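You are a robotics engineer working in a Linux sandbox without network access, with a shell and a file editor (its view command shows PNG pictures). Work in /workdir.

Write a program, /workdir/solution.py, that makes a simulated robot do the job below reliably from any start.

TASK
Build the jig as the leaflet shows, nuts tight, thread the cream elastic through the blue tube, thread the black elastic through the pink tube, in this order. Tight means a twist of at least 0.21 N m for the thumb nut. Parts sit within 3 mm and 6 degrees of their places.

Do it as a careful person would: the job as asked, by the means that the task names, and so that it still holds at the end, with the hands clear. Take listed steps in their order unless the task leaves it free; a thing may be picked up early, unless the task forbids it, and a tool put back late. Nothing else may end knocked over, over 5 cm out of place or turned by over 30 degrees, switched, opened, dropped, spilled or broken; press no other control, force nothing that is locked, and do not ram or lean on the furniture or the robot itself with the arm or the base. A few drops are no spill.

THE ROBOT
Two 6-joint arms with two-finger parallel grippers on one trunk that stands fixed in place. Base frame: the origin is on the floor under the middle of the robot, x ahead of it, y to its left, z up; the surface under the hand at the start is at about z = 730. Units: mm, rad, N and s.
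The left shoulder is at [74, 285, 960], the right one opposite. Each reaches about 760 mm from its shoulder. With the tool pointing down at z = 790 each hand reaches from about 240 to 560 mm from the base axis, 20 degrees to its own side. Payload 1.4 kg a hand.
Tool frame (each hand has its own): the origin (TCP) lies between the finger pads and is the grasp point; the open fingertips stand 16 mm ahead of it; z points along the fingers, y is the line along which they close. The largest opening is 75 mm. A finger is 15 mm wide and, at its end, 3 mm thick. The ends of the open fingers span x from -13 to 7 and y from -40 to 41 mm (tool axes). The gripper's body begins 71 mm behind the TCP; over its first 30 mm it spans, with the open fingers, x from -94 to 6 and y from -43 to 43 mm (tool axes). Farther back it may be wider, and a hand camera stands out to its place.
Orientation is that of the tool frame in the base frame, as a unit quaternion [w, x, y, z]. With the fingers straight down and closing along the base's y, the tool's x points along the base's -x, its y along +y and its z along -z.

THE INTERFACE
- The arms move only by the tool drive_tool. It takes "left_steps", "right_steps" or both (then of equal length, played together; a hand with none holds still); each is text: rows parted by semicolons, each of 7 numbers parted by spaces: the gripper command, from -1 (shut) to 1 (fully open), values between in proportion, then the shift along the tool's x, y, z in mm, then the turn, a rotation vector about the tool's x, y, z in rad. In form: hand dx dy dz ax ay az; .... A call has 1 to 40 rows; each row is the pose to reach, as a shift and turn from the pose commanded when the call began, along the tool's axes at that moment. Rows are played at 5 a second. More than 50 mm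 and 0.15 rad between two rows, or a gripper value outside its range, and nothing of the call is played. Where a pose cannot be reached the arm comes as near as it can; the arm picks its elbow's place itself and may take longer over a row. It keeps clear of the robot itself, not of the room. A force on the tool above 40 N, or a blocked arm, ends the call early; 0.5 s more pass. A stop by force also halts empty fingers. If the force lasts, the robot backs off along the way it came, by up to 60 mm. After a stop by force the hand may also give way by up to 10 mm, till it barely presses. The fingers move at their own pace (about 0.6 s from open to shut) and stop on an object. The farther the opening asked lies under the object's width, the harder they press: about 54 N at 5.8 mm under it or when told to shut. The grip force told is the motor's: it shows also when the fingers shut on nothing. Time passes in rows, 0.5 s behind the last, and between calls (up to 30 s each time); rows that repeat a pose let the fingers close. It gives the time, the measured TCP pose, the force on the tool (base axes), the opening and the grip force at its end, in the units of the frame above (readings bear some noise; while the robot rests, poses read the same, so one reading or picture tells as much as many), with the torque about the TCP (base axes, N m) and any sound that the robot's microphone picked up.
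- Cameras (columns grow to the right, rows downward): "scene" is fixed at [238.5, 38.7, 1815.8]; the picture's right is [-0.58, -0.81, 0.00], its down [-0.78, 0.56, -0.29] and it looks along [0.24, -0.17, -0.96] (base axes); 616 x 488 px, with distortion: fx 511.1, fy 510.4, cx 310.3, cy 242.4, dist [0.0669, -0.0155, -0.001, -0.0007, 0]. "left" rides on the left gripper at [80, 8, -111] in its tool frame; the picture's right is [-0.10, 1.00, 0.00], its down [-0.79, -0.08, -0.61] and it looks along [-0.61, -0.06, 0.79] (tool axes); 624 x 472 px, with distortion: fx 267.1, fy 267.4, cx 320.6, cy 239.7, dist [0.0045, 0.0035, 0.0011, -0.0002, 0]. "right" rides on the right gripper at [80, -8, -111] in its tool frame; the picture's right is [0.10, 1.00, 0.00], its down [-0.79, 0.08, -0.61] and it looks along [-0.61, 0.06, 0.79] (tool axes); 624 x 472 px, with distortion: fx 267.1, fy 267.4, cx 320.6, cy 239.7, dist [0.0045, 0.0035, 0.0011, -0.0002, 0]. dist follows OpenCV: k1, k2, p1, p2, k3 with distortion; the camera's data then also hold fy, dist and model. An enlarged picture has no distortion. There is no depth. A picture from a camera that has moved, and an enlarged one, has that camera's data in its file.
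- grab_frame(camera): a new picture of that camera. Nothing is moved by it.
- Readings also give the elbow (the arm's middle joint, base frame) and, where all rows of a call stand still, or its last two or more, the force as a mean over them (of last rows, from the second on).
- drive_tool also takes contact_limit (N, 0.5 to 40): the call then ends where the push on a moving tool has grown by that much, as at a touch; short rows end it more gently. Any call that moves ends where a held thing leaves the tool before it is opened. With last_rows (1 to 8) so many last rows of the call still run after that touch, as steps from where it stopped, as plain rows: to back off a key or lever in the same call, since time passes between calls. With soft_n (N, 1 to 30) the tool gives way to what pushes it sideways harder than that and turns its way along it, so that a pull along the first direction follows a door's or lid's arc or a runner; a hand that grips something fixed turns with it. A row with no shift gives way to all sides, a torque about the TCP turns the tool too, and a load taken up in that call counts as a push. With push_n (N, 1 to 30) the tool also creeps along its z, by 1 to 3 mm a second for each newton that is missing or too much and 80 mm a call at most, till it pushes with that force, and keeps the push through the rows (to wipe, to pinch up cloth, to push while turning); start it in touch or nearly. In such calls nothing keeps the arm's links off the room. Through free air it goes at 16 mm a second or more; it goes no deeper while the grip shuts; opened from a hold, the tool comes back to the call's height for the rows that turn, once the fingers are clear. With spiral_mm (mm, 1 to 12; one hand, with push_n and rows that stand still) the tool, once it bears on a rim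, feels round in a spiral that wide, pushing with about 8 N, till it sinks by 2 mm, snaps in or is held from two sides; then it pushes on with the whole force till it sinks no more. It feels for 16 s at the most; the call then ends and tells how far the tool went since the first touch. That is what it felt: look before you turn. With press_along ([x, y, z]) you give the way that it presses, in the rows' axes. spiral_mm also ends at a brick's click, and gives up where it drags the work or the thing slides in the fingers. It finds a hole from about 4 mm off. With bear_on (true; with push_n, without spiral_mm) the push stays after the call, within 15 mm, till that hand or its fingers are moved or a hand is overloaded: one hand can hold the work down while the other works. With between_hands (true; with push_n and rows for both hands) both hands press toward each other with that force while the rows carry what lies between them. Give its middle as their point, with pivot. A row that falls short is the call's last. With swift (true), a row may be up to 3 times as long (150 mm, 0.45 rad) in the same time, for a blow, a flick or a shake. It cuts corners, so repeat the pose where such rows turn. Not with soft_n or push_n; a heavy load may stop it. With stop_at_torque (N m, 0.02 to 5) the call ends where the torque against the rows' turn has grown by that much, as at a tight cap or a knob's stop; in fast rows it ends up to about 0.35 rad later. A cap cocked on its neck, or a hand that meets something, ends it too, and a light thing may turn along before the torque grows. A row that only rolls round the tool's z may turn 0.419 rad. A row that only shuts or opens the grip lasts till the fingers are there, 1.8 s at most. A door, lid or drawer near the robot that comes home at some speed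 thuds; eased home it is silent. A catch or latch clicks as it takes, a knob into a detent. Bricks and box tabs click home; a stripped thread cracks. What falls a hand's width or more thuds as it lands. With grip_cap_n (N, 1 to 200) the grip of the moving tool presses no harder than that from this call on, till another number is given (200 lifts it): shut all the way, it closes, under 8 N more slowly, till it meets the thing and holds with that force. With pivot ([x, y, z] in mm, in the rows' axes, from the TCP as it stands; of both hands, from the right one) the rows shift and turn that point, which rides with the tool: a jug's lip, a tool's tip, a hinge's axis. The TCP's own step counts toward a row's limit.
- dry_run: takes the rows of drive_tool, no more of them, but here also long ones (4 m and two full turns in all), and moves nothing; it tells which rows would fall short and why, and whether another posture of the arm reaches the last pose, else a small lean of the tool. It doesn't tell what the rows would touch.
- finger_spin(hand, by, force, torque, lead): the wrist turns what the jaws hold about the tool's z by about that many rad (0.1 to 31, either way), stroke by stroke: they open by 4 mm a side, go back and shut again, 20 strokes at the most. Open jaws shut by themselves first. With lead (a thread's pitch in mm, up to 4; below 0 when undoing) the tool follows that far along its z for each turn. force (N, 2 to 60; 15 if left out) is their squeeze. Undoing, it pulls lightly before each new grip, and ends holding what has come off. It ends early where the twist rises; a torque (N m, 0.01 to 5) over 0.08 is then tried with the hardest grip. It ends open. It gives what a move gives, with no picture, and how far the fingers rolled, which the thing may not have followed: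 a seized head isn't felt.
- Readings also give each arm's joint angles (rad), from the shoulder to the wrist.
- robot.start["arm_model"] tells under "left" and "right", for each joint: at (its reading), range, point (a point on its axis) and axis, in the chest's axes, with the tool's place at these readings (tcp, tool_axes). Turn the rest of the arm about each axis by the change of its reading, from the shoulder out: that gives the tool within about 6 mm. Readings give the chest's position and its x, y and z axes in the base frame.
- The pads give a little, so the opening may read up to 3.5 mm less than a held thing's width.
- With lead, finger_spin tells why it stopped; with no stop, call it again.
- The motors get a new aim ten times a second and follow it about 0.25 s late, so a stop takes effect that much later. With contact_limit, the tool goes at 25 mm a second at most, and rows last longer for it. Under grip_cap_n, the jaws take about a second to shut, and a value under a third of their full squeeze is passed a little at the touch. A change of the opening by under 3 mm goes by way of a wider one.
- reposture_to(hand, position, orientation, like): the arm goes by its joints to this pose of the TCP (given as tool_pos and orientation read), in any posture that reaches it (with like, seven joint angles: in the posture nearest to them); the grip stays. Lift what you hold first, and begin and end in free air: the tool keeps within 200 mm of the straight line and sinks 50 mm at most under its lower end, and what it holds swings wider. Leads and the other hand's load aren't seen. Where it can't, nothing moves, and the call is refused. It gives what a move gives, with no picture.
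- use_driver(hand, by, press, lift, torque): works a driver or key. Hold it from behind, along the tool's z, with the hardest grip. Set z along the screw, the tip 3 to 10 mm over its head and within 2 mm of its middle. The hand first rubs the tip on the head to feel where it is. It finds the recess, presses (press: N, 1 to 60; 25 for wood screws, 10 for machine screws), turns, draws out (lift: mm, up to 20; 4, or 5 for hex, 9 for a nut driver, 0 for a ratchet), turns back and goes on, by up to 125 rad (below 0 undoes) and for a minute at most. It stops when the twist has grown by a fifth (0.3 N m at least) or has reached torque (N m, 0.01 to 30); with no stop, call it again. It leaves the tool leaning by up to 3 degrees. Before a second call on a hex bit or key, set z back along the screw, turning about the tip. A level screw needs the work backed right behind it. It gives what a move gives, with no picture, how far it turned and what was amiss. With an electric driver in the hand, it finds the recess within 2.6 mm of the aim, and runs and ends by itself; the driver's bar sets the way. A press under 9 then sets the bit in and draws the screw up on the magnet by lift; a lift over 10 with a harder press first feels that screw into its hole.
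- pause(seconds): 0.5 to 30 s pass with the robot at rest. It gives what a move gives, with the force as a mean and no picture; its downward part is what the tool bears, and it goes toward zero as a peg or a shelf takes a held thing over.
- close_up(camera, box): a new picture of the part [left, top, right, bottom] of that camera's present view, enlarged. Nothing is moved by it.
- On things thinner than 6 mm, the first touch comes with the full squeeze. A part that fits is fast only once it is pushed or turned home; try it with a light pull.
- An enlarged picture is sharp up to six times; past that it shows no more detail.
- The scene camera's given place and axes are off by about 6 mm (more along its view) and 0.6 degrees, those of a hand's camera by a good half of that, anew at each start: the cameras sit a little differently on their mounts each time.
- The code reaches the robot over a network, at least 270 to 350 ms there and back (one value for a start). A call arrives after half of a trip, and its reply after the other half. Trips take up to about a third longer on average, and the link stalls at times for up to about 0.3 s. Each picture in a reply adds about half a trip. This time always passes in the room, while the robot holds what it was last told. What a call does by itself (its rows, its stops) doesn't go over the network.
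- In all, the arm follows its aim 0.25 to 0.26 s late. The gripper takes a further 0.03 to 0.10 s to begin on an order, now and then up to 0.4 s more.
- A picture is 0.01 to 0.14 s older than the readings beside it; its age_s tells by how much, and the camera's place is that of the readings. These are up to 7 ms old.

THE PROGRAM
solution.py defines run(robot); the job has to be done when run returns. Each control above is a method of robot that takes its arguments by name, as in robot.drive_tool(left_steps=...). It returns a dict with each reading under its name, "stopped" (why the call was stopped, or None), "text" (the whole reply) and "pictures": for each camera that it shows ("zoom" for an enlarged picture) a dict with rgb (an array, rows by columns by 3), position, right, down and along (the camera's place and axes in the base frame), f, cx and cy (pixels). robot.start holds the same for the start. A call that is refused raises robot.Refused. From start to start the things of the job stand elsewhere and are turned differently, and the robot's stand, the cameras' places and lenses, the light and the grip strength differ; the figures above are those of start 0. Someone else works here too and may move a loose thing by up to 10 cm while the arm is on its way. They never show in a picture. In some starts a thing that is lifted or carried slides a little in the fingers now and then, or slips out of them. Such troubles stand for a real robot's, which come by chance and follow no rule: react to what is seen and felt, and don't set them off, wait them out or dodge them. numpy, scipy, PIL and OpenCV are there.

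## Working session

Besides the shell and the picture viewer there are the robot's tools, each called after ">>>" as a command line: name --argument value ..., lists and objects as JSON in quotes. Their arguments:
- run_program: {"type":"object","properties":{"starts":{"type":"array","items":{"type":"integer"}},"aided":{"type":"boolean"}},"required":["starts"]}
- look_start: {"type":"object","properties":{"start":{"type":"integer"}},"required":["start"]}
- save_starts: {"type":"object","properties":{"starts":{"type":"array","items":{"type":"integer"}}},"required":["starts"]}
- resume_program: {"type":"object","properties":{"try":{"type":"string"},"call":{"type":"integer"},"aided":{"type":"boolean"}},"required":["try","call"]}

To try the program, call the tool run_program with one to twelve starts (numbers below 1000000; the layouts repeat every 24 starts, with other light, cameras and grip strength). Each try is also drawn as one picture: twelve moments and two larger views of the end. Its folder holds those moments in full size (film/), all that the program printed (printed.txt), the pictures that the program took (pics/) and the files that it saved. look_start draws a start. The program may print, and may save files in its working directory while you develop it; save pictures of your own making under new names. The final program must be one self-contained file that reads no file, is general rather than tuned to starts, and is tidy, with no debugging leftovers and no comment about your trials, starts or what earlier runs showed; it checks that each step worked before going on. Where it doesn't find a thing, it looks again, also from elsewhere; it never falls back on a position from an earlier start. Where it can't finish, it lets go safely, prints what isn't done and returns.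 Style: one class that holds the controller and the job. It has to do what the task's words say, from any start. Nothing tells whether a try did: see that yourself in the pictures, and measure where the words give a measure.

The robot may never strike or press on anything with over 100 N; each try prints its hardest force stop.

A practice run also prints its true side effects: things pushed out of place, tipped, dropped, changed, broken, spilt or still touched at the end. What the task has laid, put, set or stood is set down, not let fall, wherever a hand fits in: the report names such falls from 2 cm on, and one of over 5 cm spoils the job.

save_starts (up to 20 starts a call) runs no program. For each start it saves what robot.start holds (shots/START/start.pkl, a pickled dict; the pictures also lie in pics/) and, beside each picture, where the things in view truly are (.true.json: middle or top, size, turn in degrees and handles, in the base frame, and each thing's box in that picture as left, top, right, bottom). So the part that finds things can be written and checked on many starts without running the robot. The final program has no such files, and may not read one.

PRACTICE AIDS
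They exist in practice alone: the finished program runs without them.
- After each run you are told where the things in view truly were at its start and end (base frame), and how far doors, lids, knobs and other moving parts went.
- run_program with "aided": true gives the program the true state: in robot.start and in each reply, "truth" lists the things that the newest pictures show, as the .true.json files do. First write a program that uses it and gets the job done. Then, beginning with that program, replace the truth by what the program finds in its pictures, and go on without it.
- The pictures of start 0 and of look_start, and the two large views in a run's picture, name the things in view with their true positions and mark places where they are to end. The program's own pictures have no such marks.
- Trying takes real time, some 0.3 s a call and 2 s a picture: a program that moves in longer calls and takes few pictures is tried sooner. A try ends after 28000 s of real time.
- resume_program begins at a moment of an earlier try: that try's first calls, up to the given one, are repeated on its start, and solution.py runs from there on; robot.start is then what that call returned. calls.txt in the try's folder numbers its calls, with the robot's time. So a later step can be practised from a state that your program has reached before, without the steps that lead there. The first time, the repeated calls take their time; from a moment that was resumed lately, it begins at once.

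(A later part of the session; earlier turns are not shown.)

```bash
cd /workdir; ls; ls dev; wc -l dev/*.py; cat build.sh
```

```text
build.sh
dev
pics
runs
shots
solution.py
start0
tmp
arm.py
at.py
basic.py
build.py
calib.py
calib_job.py
calls.py
consts.py
crop.py
detect.py
e1.py
e2.py
e3.py
e4.py
e5.py
e6.py
ed.py
evaldet.py
final.py
job.py
kin.py
lint.py
load.py
main.py
mont.py
off.py
pick.py
pics.py
plan.py
script.py
script_main.py
shapes.py
show.py
strip.py
sum.py
thread.py
trace.py
vision.py
    65 dev/arm.py
    12 dev/at.py
    81 dev/basic.py
   396 dev/build.py
    83 dev/calib.py
   170 dev/calib_job.py
    14 dev/calls.py
    34 dev/consts.py
     9 dev/crop.py
   260 dev/detect.py
    22 dev/e1.py
    31 dev/e2.py
    32 dev/e3.py
    34 dev/e4.py
    31 dev/e5.py
    37 dev/e6.py
     4 dev/ed.py
    19 dev/evaldet.py
    21 dev/final.py
   310 dev/job.py
   144 dev/kin.py
    12 dev/lint.py
    33 dev/load.py
    59 dev/main.py
     9 dev/mont.py
    26 dev/off.py
   443 dev/pick.py
     6 dev/pics.py
    67 dev/plan.py
    43 dev/script.py
     6 dev/script_main.py
   218 dev/shapes.py
    17 dev/show.py
     9 dev/strip.py
    14 dev/sum.py
   342 dev/thread.py
   158 dev/trace.py
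   291 dev/vision.py
  3562 total
#!/bin/sh
cd /workdir/dev
PARTS="kin.py shapes.py vision.py detect.py calib.py consts.py arm.py plan.py job.py calib_job.py"
for f in pick.py build.py thread.py main.py; do [ -f $f ] && PARTS="$PARTS $f"; done
if [ "$1" = final ]; then cat $PARTS > ../solution.py; python3 strip.py; else cat $PARTS trace.py script.py > ../solution.py; fi
python3 -c "import ast;ast.parse(open('/workdir/solution.py').read())" && (python3 -m pyflakes ../solution.py 2>/dev/null | grep -v redefin | head; true)
```

```bash
cd /workdir/dev; cat consts.py arm.py plan.py
```

```text
KIT = {"blue": 1, "pink": 1, "pipe": 2, "bar": 2, "nut": 2}
NAMES = {"blue": "blue tube", "pink": "pink tube", "pipe": "guide pipe", "bar": "clamp bar", "nut": "thumb nut",
         "red": "cream elastic's bodkin", "yellow": "black elastic's bodkin"}
BODKINS = ("red", "yellow")
TUBES, THREADS = {-LANE_Y: "blue", LANE_Y: "pink"}, {-LANE_Y: "red", LANE_Y: "yellow"}
GRIPPED = {"blue": 44, "pink": 44, "pipe": 25, "bar": 12, "nut": 16, "red": 4.5, "yellow": 4.5}
# Spots, in the table's axes, that a hand looks at to see the kit's side of the table, or the bodkins' side.
SCAN = {"kit": [(420, -475), (600, -560), (650, -180), (420, -125)], "bodkins": [(460, 300), (635, 125), (400, 40)]}
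SCAN_SHIFTS = ((0, 0), (-0.13, 0), (0.13, 25), (-0.13, -25), (0.13, -25), (-0.13, 25))
# Places that the base is seen from, by the building arm and by the other: side and tilt (degrees), lean, distance.
NEAR_SIGHTS = [(180, -45, 0, 320), (100, -10, -0.45, 300), (100, 25, -0.35, 300), (180, -22, 0, 300),
               (260, -10, 0.45, 300), (260, 25, 0.35, 300)]
FAR_SIGHTS = [(140, -22, -0.35, 300), (100, -35, -0.35, 300), (240, -10, 0.7, 300), (200, -58, 0.35, 310),
              (240, -58, 0.1, 320), (120, -20, -0.7, 460), (240, -50, 0.7, 520), (235, -58, 0.7, 440)]
LEEWAYS = sorted(np.mgrid[-20:21:20, -30:21:10, -0.4:0.41:0.2, -40:121:40].reshape(4, -1).T,
                 key=lambda v: np.linalg.norm(v / [25, 12, 0.4, 50]))
# A pipe's way into its tube, leg by leg: the x that its front has to pass, then three ways to get there, as stops of
# the front (x, height over the axis, pitch). The last leg lifts the fingertips toward the top of the near rail.
PIPE_LEGS = [(-45, [], [], []), (-18, [(-24, -0.5), (-12, 0)], [(-12, 0)], [(-12, 0)]),
             (26.5, [(0, 3, 0.02), (14, 6, 0.03), (31, 7, 0.03)],
              [(20, 8, 0.02), (20, 11, 0.02), (32, 11, 0.02)], [(20, 12, 0.02), (20, 15, 0.02), (33, 15, 0.02)])]
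BAR_TURNS = (-0.12, 0.12, -0.25, 0.25, -0.4, 0.4)
# How far from the jig's middle the arm has to reach to draw a bodkin out in one pull, and in two.
LONG_PULL, SHORT_PULL = 270, 130
DRAWN = 175  # from the jig's middle to that of a bodkin that has drawn its elastic through
TUBE_LEAN = 0.22
TIGHT = 0.33  # N m as read, which holds up to 0.1 N m of the wrist's own friction
# How far a fitted part may be off its seat: spread of the fit, and shifts along its own z to begin from.
SEAT_SEARCH = {"blue": ([1.5, 1.5, 2, 0.03, 0.03, 1e-3], (0,)), "pink": ([1.5, 1.5, 2, 0.03, 0.03, 1e-3], (0,)),
               "pipe": ([0.8, 0.8, 2, 0.01, 0.01, 1e-3], (0, 3, -3, -6, -9, -12, -15)),
               "bar": ([0.8, 0.8, 1.5, 0.02, 0.02, 0.1], (0, -3, -7, -12, -18)),
               "nut": ([0.3, 0.3, 1.2, 0.005, 0.005, 1e-3], (0, 2.5, 5, 7.5))}


# ---------------------------------------------------------------- the controller and the job

# For each joint: how far friction holds it back either way, how far it jumps when it breaks free,
# and the side from which it is brought to rest.
BAND = np.array([[-6, -24, -13, -11, -8, -10], [5, 13, 13, 11, 8, 10]]) / 1e3
JUMP = np.array([2.5, 4.0, 3.5, 2.5, 2.5, 2.5]) / 1e3
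BACK_OFF = np.array([25, -55, -40, 50, 45, 50]) / 1e3
SHOULDER, ROLL = 1, 5
OTHER = {"right": "left", "left": "right"}
GRID = np.stack(np.meshgrid(np.arange(120, 860, 5.0), np.arange(-800, 400, 5.0), [TABLE], indexing="ij"), -1)[:, :, 0]


class Trouble(Exception):
    """A step didn't work out."""


class Part:
    """A loose part: its kind, its pose as last seen, and its place in the jig once it sits there."""

    def __init__(self, kind, T):
        self.kind, self.shape, self.T, self.seat = kind, SHAPES[kind], T, None

    @property
    def upright(self):
        return abs(self.T[2, 2]) > 0.7

    def points(self, T=None):
        return apply(self.T if T is None else T, self.shape.cloud)


def between(A, B, t):
    return pose(A[:3, :3] @ rot(t * rotvec(A[:3, :3].T @ B[:3, :3])), A[:3, 3] + t * (B[:3, 3] - A[:3, 3]))


def gap(A, B):
    """Distance and angle between two poses."""
    cos = (np.trace(A[:3, :3].T @ B[:3, :3]) - 1) / 2
    return np.linalg.norm(A[:3, 3] - B[:3, 3]), np.arccos(np.clip(cos, -1, 1))


def straight(A, B, step=20.0):
    """Poses on the way from A (left out) to B."""
    far, turn = gap(A, B)
    n = int(max(far / step, turn / 0.12)) + 1
    return [between(A, B, (i + 1) / n) for i in range(n)]


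def bearing(hand, point):
    """Azimuth and level distance of a point from the hand's shoulder."""
    v = (point - shoulder(hand))[:2]
    return azimuth(v), np.linalg.norm(v)


def post(hand, outward, reach, height, tilt=0.0):
    """A pose in the arm's own plane, the camera toward the robot; outward is away from the other arm."""
    a = -SIDE[hand] * outward
    return pose(hand_frame(a + np.pi, tilt), shoulder(hand) * [1, 1, 0] + reach * heading(a) + height * UP)


def look_pose(hand, target, side, tilt, distance, lean=0.0):
    """A pose from which the camera sees the target well clear of the fingers."""
    R = hand_frame(side, tilt) @ rx(lean)
    return pose(R, target - R @ ([80, -8 * SIDE[hand], -111] + distance * unit([-0.225, 0.02 * SIDE[hand], 1.087])))


def level(T, like):
    """T with no more tilt than like has."""
    return pose(rz(rotvec(T[:3, :3] @ like[:3, :3].T)[2]) @ like[:3, :3], T[:3, 3])


def facing(T, G, kind):
    """The same pose of a symmetric part, told so that its y is the closing line and its length leads to the camera."""
    R = G[:3, :3].T @ T[:3, :3]
    if kind in BODKINS:
        return T
    if kind == "bar":
        return T @ pose(max([np.eye(3), rx(np.pi), ry(np.pi), rz(np.pi)], key=lambda C: np.trace((R @ C)[:2, :2])))
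    flip = rx(np.pi) if kind != "nut" and R[0, 2] < 0 else np.eye(3)
    return T @ pose(flip @ rz(np.arctan2(-(R @ flip)[1, 0], (R @ flip)[1, 1])))


def squared(grip, kind):
    """The pose in the hand that the flat pads force on a part: centred, its long axis across the closing line."""
    long = 0 if kind in ("bar", *BODKINS) else 2
    axis = grip[:3, long]
    flat = unit(axis * [1, 0, 1])
    turn = rot(np.cross(axis, flat) / np.sinc(np.arccos(np.clip(axis @ flat, -1, 1)) / np.pi))
    pad = np.array([0, 0, 10.0])
    return pose(turn @ grip[:3, :3], (pad + turn @ (grip[:3, 3] - pad)) * [1, 0, 1])


FOOTPRINT = np.array([(x, y, 0) for x in np.linspace(-65, 65, 9) for y in np.linspace(-80, 80, 11)])


def in_the_way(cloud, way):
    """Whether the base, at any of these poses, comes near the points."""
    return any((np.abs(apply(inv(B), cloud)[:, :2]) < [65 + 24, 80 + 24]).all(1).any() for B in way)


def drag_path(A, B):
    """The base's poses from A to B; it turns mostly toward the end."""
    n = len(straight(A, B, 15))
    return [pose(between(A, B, t ** 1.5)[:3, :3], between(A, B, t)[:3, 3]) for t in np.arange(1, n + 1) / n]


def exit_side(B):
    """Azimuth, in the base's own axes, of the pipes' end that is toward the robot's right."""
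    return 0.0 if B[1, 0] < 0 else np.pi


def robot_side(B):
    """Azimuth, in the base's own axes, of its long side's direction that is toward the robot."""
    return -np.pi / 2 * np.sign(B[:2, 1] @ B[:2, 3])


def lane_seat(y, side=0.0, lean=0.0):
    """A tube's or pipe's pose in the base, its axis toward side, rolled away from the studs by lean."""
    return pose(rx(-np.sign(y) * lean) @ hand_frame(side, np.pi / 2), [0, y, AXIS_Z])


def tube_poses(y, side):
    """The hand's usual poses, in the base's axes, when it lays a tube."""
    T = lane_seat(y, side, TUBE_LEAN) @ pose(ry(np.radians(-55)), [10, 0, 0])
    return [T, moved(T, 55 * UP)]


def pipe_poses(y):
    """The hand's usual poses, in the base's axes, when it slides a pipe in."""
    return [pose(hand_frame(0, tilt), [x, y, z]) for x, z, tilt in
            ((-120, 80, 0.44), (-118, 66, 0.44), (-88, 66, 0.44), (-57, 66, 0.44), (-85, 100, 0), (-50, 54, 0))]
```

```bash
cd /workdir/dev; cat job.py calib_job.py main.py
```

```text
class Job:
    """The controller of both arms, and the job. A step raises Trouble where its check fails, and is begun again."""

    def __init__(self, robot):
        self.robot, self.reply = robot, robot.start
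        self.lens = {h: {k: robot.start["pictures"][h][k] for k in ("f", "cx", "cy")} for h in SIDE}
        self.cal = Calibration({h: inv(self.reading(h)) @ camera_pose(robot.start["pictures"][h]) for h in SIDE})
        self.aim = {h: self.joints(h) for h in SIDE}
        self.lag = {h: np.zeros(6) for h in SIDE}
        self.opening = {h: 75.0 for h in SIDE}
        self.tint = {h: None for h in SIDE}
        self.calibrated = {h: False for h in SIDE}
        self.held = {h: None for h in SIDE}
        self.in_hand = {h: None for h in SIDE}
        self.frame, self.builder, self.pull = np.eye(4), "right", LONG_PULL
        self.parts, self.base_known, self.front_known, self.rounds, self.site = [], False, False, 0, None
        self.room = np.full(GRID.shape[:2], 1e3)
        self.free = {area: np.zeros(GRID.shape[:2], bool) for area in SCAN}
        self.fixtures = {area: np.zeros((0, 3)) for area in SCAN}
        self.rack = np.zeros(GRID.shape[:2], bool)
        self.fed, self.laid = set(), []

    # ------------------------------------------------------------ readings

    def reading(self, hand):
        w, x, y, z = self.reply[hand + "_orientation"]
        return pose(Rotation.from_quat([x, y, z, w]).as_matrix(), self.reply[hand + "_tool_pos"])

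    def joints(self, hand):
        q = inverse(hand, self.reading(hand))
        return np.delete(self.reply[hand + "_joint angles"], 2) if q is None else q

    def tool(self, hand):
        return self.cal.tool(hand, self.joints(hand))

    def width(self, hand):
        return self.reply[hand + "_width"]

    # ------------------------------------------------------------ moving

    def play(self, hand, aims, hold=2, step=46.0, **options):
        """Send the motors through these joint aims. False where the rows were cut short."""
        poses, last = [], self.aim[hand]
        for aim in aims:
            far, turn = gap(forward(hand, last), forward(hand, aim))
            n = int(max(far / step, turn / 0.135)) + 1
            poses += [last + (aim - last) * (i + 1) / n for i in range(n)]
            last = aim
        poses += [last] * hold
        for first in range(0, len(poses), 40):
            back, chunk = inv(forward(hand, self.aim[hand])), poses[first:first + 40]
            rows = [[self.opening[hand] / 37.5 - 1, *untwist(back @ forward(hand, q))] for q in chunk]
            text = ";".join(" ".join("%.4f" % v for v in row) for row in rows)
            self.reply = self.robot.drive_tool(**{hand + "_steps": text}, **options)
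            self.aim[hand] = chunk[-1]
            if self.reply["stopped"] or "out of reach" in self.reply["text"]:
                self.resync(hand)
                self.check_hold(hand)
                return False
        return True

    def resync(self, hand):
        self.aim[hand], self.lag[hand] = self.joints(hand), np.zeros(6)

    def follow(self, hand, poses, touching=False, **options):
        """Pass through true tool poses, each joint's aim leading by what its friction holds back."""
        q, lag, aims = self.joints(hand), self.lag[hand], []
        for T in poses:
            goal = self.cal.readings(hand, T)
            if goal is None:
                raise Trouble("a pose is out of reach")
            lag, q = np.clip(lag + 20 * (goal - q), *BAND), goal
            aims.append(goal + lag)
        self.lag[hand] = lag
        done = self.play(hand, aims, **options)
        if done and not touching:
            self.aim[hand] = self.aim[hand] + 0.5 * np.clip(self.joints(hand) - q, -0.02, 0.02)
        return done

    def line(self, hand, T, step=30.0, **options):
        return self.follow(hand, straight(self.tool(hand), T, step), **options)

    def settle(self, hand, T, within=1.0, point=(0, 0, 10), weights=np.eye(3), tries=4, lever=60.0):
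        """Trim the pose. Joints stick and jump, so only those are moved that gain more than they scatter."""

        def miss(q):
            now = self.cal.tool(hand, q)
            return np.r_[weights @ (apply(T, point) - apply(now, point)), lever * rotvec(T[:3, :3] @ now[:3, :3].T)]

        for _ in range(tries):
            q, lag = self.joints(hand), self.lag[hand]
            error = miss(q)
            if np.linalg.norm(error[:3]) > 14:
                break
            J = np.column_stack([(error - miss(q + 1e-4 * e)) / 1e-4 for e in np.eye(6)])
            least, choice = max(error @ error - within ** 2, 0), None
            for bits in range(1, 64):
                used = np.array([bits >> i & 1 for i in range(6)], bool)
                change = np.zeros(6)
                change[used] = np.linalg.lstsq(J[:, used], error, rcond=None)[0]
                scatter = JUMP * used * np.where(change * lag > 0, 1.0, 1.3)
                left = np.sum((error - J @ change) ** 2) + np.sum((J * scatter) ** 2) * 0.6
                if left < least:
                    least, choice = left, change
            if choice is None:
                break
            self.lag[hand] = np.where(choice == 0, lag, np.where(choice > 0, BAND[1], BAND[0]))
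            self.play(hand, [self.aim[hand] + choice + 0.85 * (self.lag[hand] - lag)], hold=2)
        return np.linalg.norm(miss(self.joints(hand))[:3])

    def land(self, hand, aim):
        """Come down on this aim with every joint from a set side, as then friction stops them alike each time."""
        self.play(hand, [aim + BACK_OFF, aim + BACK_OFF, aim])
        self.lag[hand] = np.where(BACK_OFF > 0, *BAND)

    def swing(self, hand, joint, point):
        """The way (mm per rad) that a point of the tool takes when this joint alone turns."""
        turned = self.cal.tool(hand, self.joints(hand) + 1e-3 * np.eye(6)[joint])
        return (apply(turned, point) - apply(self.tool(hand), point)) * 1e3

    def nudge(self, hand, joint, change, rows=2):
        """Turn one joint alone: with the others at rest, the tool's way is known."""
        start, lag = self.aim[hand], 0.4 * self.lag[hand]
        lag[joint] = BAND[int(change > 0), joint]
        change, self.lag[hand] = change * np.eye(6)[joint] + lag - self.lag[hand], lag
        return self.play(hand, [start + change * (i + 1) / rows for i in range(rows)], hold=3)

    def nod(self, hand, depth):
        self.nudge(hand, SHOULDER, -depth / self.swing(hand, SHOULDER, (0, 0, 10))[2])

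    def fingers(self, hand, opening, **options):
        self.opening[hand] = float(np.clip(opening, 0, 75))
        self.play(hand, [], hold=2, **options)
        return self.width(hand)

    # ------------------------------------------------------------ finding a way

    def things(self, *skip):
        """Shape and pose of all that is known to lie about."""
        found = [(p.shape, p.T) for p in self.parts if p not in skip and p not in self.held.values()]
        return found + ([(SHAPES["base"], self.cal.base())] if self.base_known and "base" not in skip else [])

    def obstacles(self, hand, *skip):
        other = self.tool(OTHER[hand])
        points = [apply(T, shape.cloud) for shape, T in self.things(*skip)]
        points += [*self.fixtures.values(), apply(other, HAND.cloud[::6]), apply(other, hand_corners(75))]
        return np.vstack(points)

    def clearance(self, hand, T, points, opening=None, floor=TABLE):
        """Least distance of the hand at T, and of what it holds, from the points, the floor and the trunk."""
        opening = self.width(hand) if opening is None else opening
        corners = apply(T, hand_corners(opening))
        room = min(corners[:, 2].min() - floor, body_distance(hand, T, corners), 40.0)
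        local = apply(inv(T), points[np.abs(points - T[:3, 3]).max(1) < 260])
        near = local[(np.abs(local - [0, 0, -90]) < [145, 105, 150]).all(1)]
        if len(near):
            room = min(room, hand_distance(near, opening).min())
        if self.held[hand]:
            shape, grip = self.held[hand].shape, self.in_hand[hand]
            near = apply(inv(grip), local[np.abs(local - grip[:3, 3]).max(1) < shape.radius + 40])
            room = min(room, apply(T @ grip, shape.corners)[:, 2].min() - floor, shape.distance(near).min(initial=40))
        return room

    def slack(self, hand, T):
        q = self.cal.readings(hand, T)
        return -1.0 if q is None else min(slack(hand, T), slack(hand, forward(hand, q)))

    def leeway(self, hand, T):
        """The joints' slack, with 10 mm to the robot's own body counting like 0.1 rad."""
        return min(self.slack(hand, T), body_distance(hand, T, apply(T, hand_corners(50))) / 100)

    def raised(self, hand, T, height):
        """T lifted till the hand and its load are above that height, and drawn in as far as reach demands."""
        low = apply(T, hand_corners(self.width(hand)))[:, 2].min()
        if self.held[hand]:
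            low = min(low, apply(T @ self.in_hand[hand], self.held[hand].shape.corners)[:, 2].min())
        inward = -heading(bearing(hand, T[:3, 3])[0])
        for pull in (0, 20, 45, 80, 120, -30, -60, -100):
            up = moved(T, max(height - low, 0) * UP + pull * inward)
            if self.leeway(hand, up) > 0.03:
                return up
        return T

    def sweep(self, hand, A, B):
        """Poses from A to B with all joints turning evenly."""
        a, b = inverse(hand, A), inverse(hand, B)
        if a is None or b is None:
            return straight(A, B)
        fine = [forward(hand, a + (b - a) * t) for t in np.linspace(0, 1, 9)]
        far, turn = np.max([gap(x, y) for x, y in zip(fine, fine[1:])], 0) * 8
        n = int(max(far / 38, turn / 0.12)) + 1
        return [forward(hand, a + (b - a) * (i + 1) / n) for i in range(n)]

    def route(self, hand, goal):
        """The lowest way to the goal that keeps clear of everything known."""
        start, points = self.tool(hand), self.obstacles(hand)
        ends = [(T, self.clearance(hand, T, points)) for T in (start, goal)]
        best, best_room = None, -np.inf
        for height in (0, 765, 800, 850, 885, 920, None):
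            stops = [self.raised(hand, T, 885 if height is None else height) for T in (start, goal)]
            if height is None:
                midway = bearing(hand, start[:3, 3] / 2 + goal[:3, 3] / 2)[0]
                stops.insert(1, post(hand, -SIDE[hand] * midway, 320, 980))
            path = straight(start, stops[0], 30)
            for A, B in zip(stops, stops[1:]):
                path += self.sweep(hand, A, B)
            path += straight(stops[-1], goal, 30)
            room = np.inf
            for A, B in zip([start] + path, path):
                for T in (between(A, B, 0.5), B):
                    wanted = min([18] + [spare - 1 + 0.12 * gap(T, end)[0] for end, spare in ends])
                    room = min(room, self.clearance(hand, T, points) - wanted, 1e3 * self.slack(hand, T) + 40)
                if room <= best_room:
                    break
            if room > best_room:
                best, best_room = path, room
            if room >= 0:
                break
        if best_room < -12:
            raise Trouble("no clear way for the " + hand + " arm")
        return [B for A, B in zip([start] + best, best) if max(gap(A, B)) > 1e-3] or [goal]

    def travel(self, hand, goal, **options):
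        for _ in range(2):
            if self.follow(hand, self.route(hand, goal), **options):
                return
            self.line(hand, self.raised(hand, self.tool(hand), 860))
        raise Trouble("the " + hand + " arm was stopped on its way")

    def park(self, hand, outward=0.45, reach=260, height=990):
        self.travel(hand, post(hand, outward - SIDE[hand] * azimuth(self.frame[:3, 0]), reach, height), hold=0)

    # ------------------------------------------------------------ looking

    def look(self, hand, points=None, margin=20.0):
        """A picture of the hand's camera, enlarged on the points with that much (mm) around them."""
        lens, size = self.lens[hand], np.array([624.0, 472.0])
        lo, hi = np.zeros(2), size
        if points is not None:
            near = apply(inv(self.cal.camera(hand, self.joints(hand))), np.reshape(points, (-1, 3)))
            depth = np.maximum(near[:, 2:], 40)
            uv, pad = lens["f"] * near[:, :2] / depth + [lens["cx"], lens["cy"]], lens["f"] * margin / depth
            lo, hi = np.clip((uv - pad).min(0), 0, size), np.clip((uv + pad).max(0), 0, size)
            half = size * np.clip(((hi - lo) / size).max(), 1 / 6, 1) / 2
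            middle = np.clip((lo + hi) / 2, half, size - half)
            lo, hi = middle - half, middle + half
        picture = self.robot.close_up(camera=hand, box=[int(round(v)) for v in (*lo, *hi)])["pictures"]["zoom"]
        q = inverse(hand, camera_pose(picture) @ inv(self.cal.given[hand]))
        q = self.joints(hand) if q is None else q
        view = View(picture, hand, q, self.width(hand), self.cal.mount(hand), self.cal.camera(hand, q),
                    self.tint[hand], self.frame)
        if self.tint[hand] is None:
            self.tint[hand] = view.table
        return view

    def repose(self, view):
        view.cam, view.mount = self.cal.camera(view.hand, view.joints), self.cal.mount(view.hand)

    def viewpoint(self, hand, target, distance, toward=None, steep=0.95):
        """Go where the camera sees the target from about that elevation, and from the azimuth toward."""
        q, points, choices = self.joints(hand), self.obstacles(hand), []
        for side in bearing(hand, target)[0] + np.pi + np.linspace(-1.8, 1.8, 13):
            for tilt in np.radians([-55, -40, -25, -10, 5, 20, 35]):
                for lean in (0, -0.4, 0.4):
                    T = look_pose(hand, target, side, tilt, distance, lean)
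                    goal = inverse(hand, T)
                    if goal is not None:
                        eye = unit(apply(T, [80, 0, -111]) - target)
                        cost = 0.25 * np.abs(goal - q).max() + 2 * abs(np.arcsin(eye[2]) - steep) + 0.3 * abs(lean)
                        if toward is not None:
                            cost += 1.5 * abs(wrap(azimuth(eye) - toward)) * np.cos(steep)
                        choices.append((cost, T))
        for _, T in sorted(choices, key=lambda c: c[0]):
            if self.slack(hand, T) > 0.06 and self.clearance(hand, T, points) > 20:
                return self.travel(hand, T)
        raise Trouble("no place to look from")

    def jig(self):
        """The base's shape with all that sits in it."""
        return SHAPES["base"].carrying([(p.shape, p.seat) for p in self.parts if p.seat is not None])

    def base_in(self, view, doubt=0.0):
        """Take in a sight of the base. Gives its pose as this view has it, or None."""
        others = [(p.shape, p.T) for p in self.parts if p.seat is None and p not in self.held.values()]
        fit = find_base(view, self.jig(), self.cal.base(), doubt, others + self.loads(), self.calibrated[view.hand])
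        if fit.score < 0.5:
            return None
        seen = inv(view.cam) @ fit.T
        if self.cal.see_base(view, fit) > 5:
            self.cal.set_base(fit.T, 10.0)
            self.cal.see_base(view, fit)
        self.repose(view)
        for part in self.parts:
            if part.seat is not None:
                part.T = self.cal.base() @ part.seat
        return view.cam @ seen

    def loads(self):
        return [(self.held[h].shape, self.tool(h) @ self.in_hand[h]) for h in SIDE if self.held[h]]

    def check_hold(self, hand):
        """Raise where the fingers have lost their part."""
        part = self.held[hand]
        if part and self.width(hand) < 0.5 * GRIPPED[part.kind]:
            part.T = self.tool(hand) @ self.in_hand[hand]
            part.T[2, 3] = TABLE + 20
            self.held[hand] = None
            raise Trouble("the " + NAMES[part.kind] + " slipped out of the fingers")

    # ------------------------------------------------------------ getting to know the table

    def face_table(self):
        """Find which way the table lies. The arm that is nearer to the kit's side of it builds the jig."""
        self.frame = pose(rz(table_heading(self.robot.grab_frame(camera="scene")["pictures"]["scene"])))
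        self.builder = min(SIDE, key=lambda h: bearing(h, apply(self.frame, [500, -250, TABLE]))[1])

    def scan(self, hand, area, aside=0.0, farther=0.0):
        """Pictures of the whole of that area of the table."""
        self.opening[hand], views = 0.0, []
        for spot in SCAN[area]:
            ahead, far = bearing(hand, apply(self.frame, [*spot, TABLE]))
            reach, tilt = (np.interp(far, (200, 400, 600), v) for v in ((260, 275, 400), (0.35, 0.03, -0.31)))
            self.travel(hand, post(hand, aside - SIDE[hand] * ahead, reach + farther, 995, tilt))
            views.append(self.look(hand))
        return views

    def calibrate(self, hand):
        """See the base from many sides."""
        self.opening[hand], seen = 0.0, 0
        for side, tilt, lean, distance in NEAR_SIGHTS if hand == self.builder else FAR_SIGHTS:
            target = self.cal.base()[:3, 3] + 35 * UP
            ahead, points = bearing(hand, target)[0], self.obstacles(hand)
            for aside, up, over, farther in LEEWAYS:
                T = look_pose(hand, target, ahead + SIDE[hand] * np.radians(side + aside),
                              np.radians(max(tilt + up, -62)), distance + farther, SIDE[hand] * (lean + over))
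                if self.slack(hand, T) > 0.04 and self.clearance(hand, T, points) > 25:
                    self.travel(hand, T)
                    view = self.look(hand, apply(self.cal.base(), SHAPES["base"].corners), 35 if seen < 3 else 15)
                    if self.base_in(view, 1.0 if seen < 3 else 0.4) is not None:
                        seen += 1
                    elif hand == self.builder and not seen:
                        self.attempt(self.locate_base, [self.look(hand)])
                    break
        if seen < 3:
            if hand != self.builder:
                self.park(hand)
                self.look_at_base(self.builder)
            raise Trouble("the base wasn't seen often enough")
        self.calibrated[hand] = True

    def find_tips(self, hand):
        """Measure where the fingertips lie in the camera's picture, with bare table behind them."""
        self.opening[hand], choices = 75.0, []
        tips = np.array([(x, y, 15.0) for x in (-8, 20) for y in (-52, -38, -24, 24, 38, 52)])
        posts = (300, 900, 0), (380, 900, 0), (300, 900, 0.3), (380, 900, 0.3), (300, 960, 0.2)
        for outward in np.arange(-0.9, 0.9, 0.12):
            for reach, height, tilt in posts:
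                T = post(hand, outward, reach, height, tilt)
                eye, ahead = apply(T, [80, 0, -111]), apply(T, tips)
                behind = [eye + (ahead - eye) * (z - eye[2]) / (ahead[:, 2:] - eye[2]) for z in (TABLE, TABLE + 45)]
                room = min(self.room_at(np.vstack(behind)).min(), self.spare(np.vstack(behind)).min(), 25)
                choices.append((0.02 * gap(T, self.tool(hand))[0] - room, T))
        for _, T in sorted(choices, key=lambda c: c[0])[:5]:
            if self.slack(hand, T) > 0.04 and self.clearance(hand, T, self.obstacles(hand), 75) > 20:
                self.travel(hand, T, hold=4)
                view = self.look(hand, apply(self.tool(hand), tips), 8)
                point = find_fingertips(view, self.width(hand))
                if point is not None and self.cal.see_point(hand, point, TIP * [1, 0, 1], 0.5) < 5:
                    return

    def take_stock(self, views):
        """List the loose parts that the views show, and map where the table is bare."""
        for view in views:
            self.repose(view)
        self.parts = [p for p in self.parts if p.seat is not None or p in self.held.values()]
        fixed = self.things()
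        for kind, count in KIT.items():
            ranked = []
            if sum(p.kind == kind for p in self.parts) < count:
                for fit in (fit for view in views for fit in find_loose(view, kind, fixed)):
                    shares = [colour_match(view, kind, fit.T, fixed)[0] for view in views]
                    ranked.append((fit.score + np.nanmean(shares) + 0.2 * fit.cover, fit.T))
            for merit, T in sorted(ranked, key=lambda r: -r[0]):
                apart = all(shape.distance(apply(inv(at), T[:3, 3:].T))[0] > 4 for shape, at in self.things())
                if merit > 0.9 and apart and len(self.of_kind(kind)) < count and self.stranger(kind, T, 34):
                    self.parts.append(Part(kind, T))
        self.map_table(views, "kit")

    def of_kind(self, kind):
        return [p for p in self.parts if p.kind == kind]

    def stranger(self, kind, T, apart, *skip):
        """Whether no listed part of that kind lies so near to T."""
        return all(gap(p.T, T)[0] > apart for p in self.of_kind(kind) if p not in skip)

    def map_table(self, views, area):
        """Note where that area of the table is bare, and where the leaflet and the wooden rack stand."""
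        grid = apply(self.frame, GRID)
        bare, hidden, other, wood = (np.zeros(GRID.shape[:2], bool) for _ in range(4))
        for view in views:
            known = np.zeros(view.own.shape, bool)
            for shape, T in self.things():
                known |= view.silhouette(shape, T, 10)
            uv = view.project(grid)
            inside = view.open_at(uv) & (apply(inv(view.cam), grid)[..., 2] > 50)
            green = view.at(view.colour("table"), uv) > 0.3
            bare |= inside & green
            hidden |= inside & view.at(known, uv)
            other |= inside & ~green & ~view.at(known, uv)
            base = view.silhouette(SHAPES["base"], self.cal.base(), 15)
            wood |= inside & view.at((view.colour("wood") > 0.5) & ~base, uv)
        self.free[area] = cv2.medianBlur((bare | hidden & ~other).astype(np.uint8), 3) > 0
        if area == "bodkins":
            self.rack = cv2.medianBlur(wood.astype(np.uint8), 3) > 0
        free = (self.free["kit"] | self.free["bodkins"]) & ~self.rack
        self.room = 5 * cv2.distanceTransform(free.astype(np.uint8), cv2.DIST_L2, 5)
        shut = cv2.erode((other & ~bare).astype(np.uint8), np.ones((13, 5), np.uint8), anchor=(2, 0)) > 0
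        shut &= (GRID[..., 0] > 620) & (GRID[..., 1] < 240)
        foot = np.array([GRID[column.argmax(), j] for j, column in enumerate(shut.T) if column.any()]).reshape(-1, 3)
        self.fixtures[area] = apply(self.frame, np.vstack([foot + [0.25 * z + 10, 0, z] for z in range(0, 270, 12)]))

    def room_at(self, points):
        """How far the points lie, on the table, from its edge and from all that is no known part."""
        ij = np.rint((apply(inv(self.frame), points)[..., :2] - GRID[0, 0, :2]) / 5).astype(int)
        ij = np.clip(ij, 0, np.array(self.room.shape) - 1)
        return self.room[ij[..., 0], ij[..., 1]]

    def spare(self, points, *skip):
        """How far the points lie, seen from above, from the known things."""
        cloud = np.vstack([apply(T, shape.cloud[::5]) for shape, T in self.things(*skip)] + [np.zeros((1, 3))])
        return cKDTree(cloud[:, :2]).query(np.asarray(points)[..., :2])[0]

    def locate_base(self, views):
        """Find the base afresh, keeping its front where that is known."""
        for view in sorted(views, key=lambda v: -v.colour("wood")[40:300, 150:474].sum()):
            self.repose(view)
            fit = spot_base(view, self.jig(), azimuth(self.cal.base()[:3, 0]), self.calibrated[view.hand])
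            if fit is not None:
                self.cal.set_base(fit.T)
                self.base_known = True
                self.base_in(view)
                return
        raise Trouble("the base wasn't found")

    def overview(self):
        """Look the kit over, each time from other places, and find the base."""
        views = self.scan(self.builder, "kit", *SCAN_SHIFTS[self.rounds % len(SCAN_SHIFTS)])
        self.rounds += 1
        self.locate_base(views)
        return views

    def survey(self):
        """Find the base and the loose parts, and calibrate the building arm."""
        self.face_table()
        self.park(OTHER[self.builder])
        views = self.overview()
        self.take_stock(views)
        self.calibrate(self.builder)
        self.take_stock(views)
        self.find_tips(self.builder)
        if len(self.parts) < sum(KIT.values()):
            self.recount()

    def read_front(self):
        """Look squarely at an end of the base, to be sure which of them bears the FRONT label."""
        for end in robot_side(self.cal.base()) + np.array([0, np.pi]):
            toward = azimuth(self.cal.base()[:3, 0]) + end
            self.viewpoint(self.builder, self.cal.base()[:3, 3] + 50 * heading(toward) + 25 * UP, 260, toward, 0.65)
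            view = self.look(self.builder, apply(self.cal.base(), SHAPES["base"].corners))
            base = self.base_in(view, 0.4)
            front = 0 if base is None else front_evidence(view, base, self.things("base"), 0.5)
            if abs(front) > 0.7:
                self.cal.x[32] += np.pi * (front < 0)
                self.front_known = True
                return

    def recount(self):
        self.take_stock(self.overview())

    # ------------------------------------------------------------ the job as a whole

    def free_hand(self, hand):
        """Set down what the hand holds, and lift it clear."""
        self.check_hold(hand)
        if self.held[hand] and self.held[hand].kind in self.fed:
            return self.let_go(hand, 26, 50 * UP)
        if self.tool(hand)[2, 3] < TABLE + (160 if self.held[hand] else 130):
            if not self.held[hand] and 3 < self.width(hand) and self.opening[hand] < 1:
                self.fingers(hand, self.width(hand) + 12)
            self.line(hand, moved(self.tool(hand), 45 * UP))
        if self.held[hand]:
            self.put_down(hand)

    def attempt(self, step, *args):
        """Do a step. Where it goes wrong, say why: False."""
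        try:
            step(*args)
        except Exception as trouble:
            print(trouble)
            return False
        return True

    def persist(self, step, *args):
        """Do a step; where it goes wrong, tidy up and begin it again. False where that doesn't help."""
        for _ in range(6):
            if self.attempt(step, *args):
                return True
            for hand in SIDE:
                self.attempt(self.free_hand, hand)
        return False

    def work(self):
        """Do the steps in their order, then let go, clear the hands and tell what isn't done."""
        steps = [("find the parts", self.survey),
                 ("bring the base within reach", self.set_base_right),
                 ("lay in the blue tube", self.lay_tube, -LANE_Y),
                 ("lay in the pink tube", self.lay_tube, LANE_Y),
                 ("slide a pipe into the blue tube", self.slide_pipe, -LANE_Y),
                 ("slide a pipe into the pink tube", self.slide_pipe, LANE_Y),
                 ("fit the first bar", self.fit_bar, STUD_X),
                 ("fit the second bar", self.fit_bar, -STUD_X),
                 ("tighten the first nut", self.screw_nut, STUD_X),
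                 ("tighten the second nut", self.screw_nut, -STUD_X),
                 ("thread the cream elastic", self.thread, -LANE_Y),
                 ("thread the black elastic", self.thread, LANE_Y)]
        while steps and self.persist(*steps[0][1:]):
            steps.pop(0)
        for hand in SIDE:
            if self.held[hand]:
                self.attempt(self.touch_down, hand, self.held[hand].T)
                self.attempt(self.let_go, hand, self.width(hand) + 20, 60 * UP)
            self.attempt(self.park, hand)
        print("Not done: " + ", ".join(step[0] for step in steps) + "." if steps else "The jig is built and threaded.")


def run(robot):
    Job(robot).work()
```

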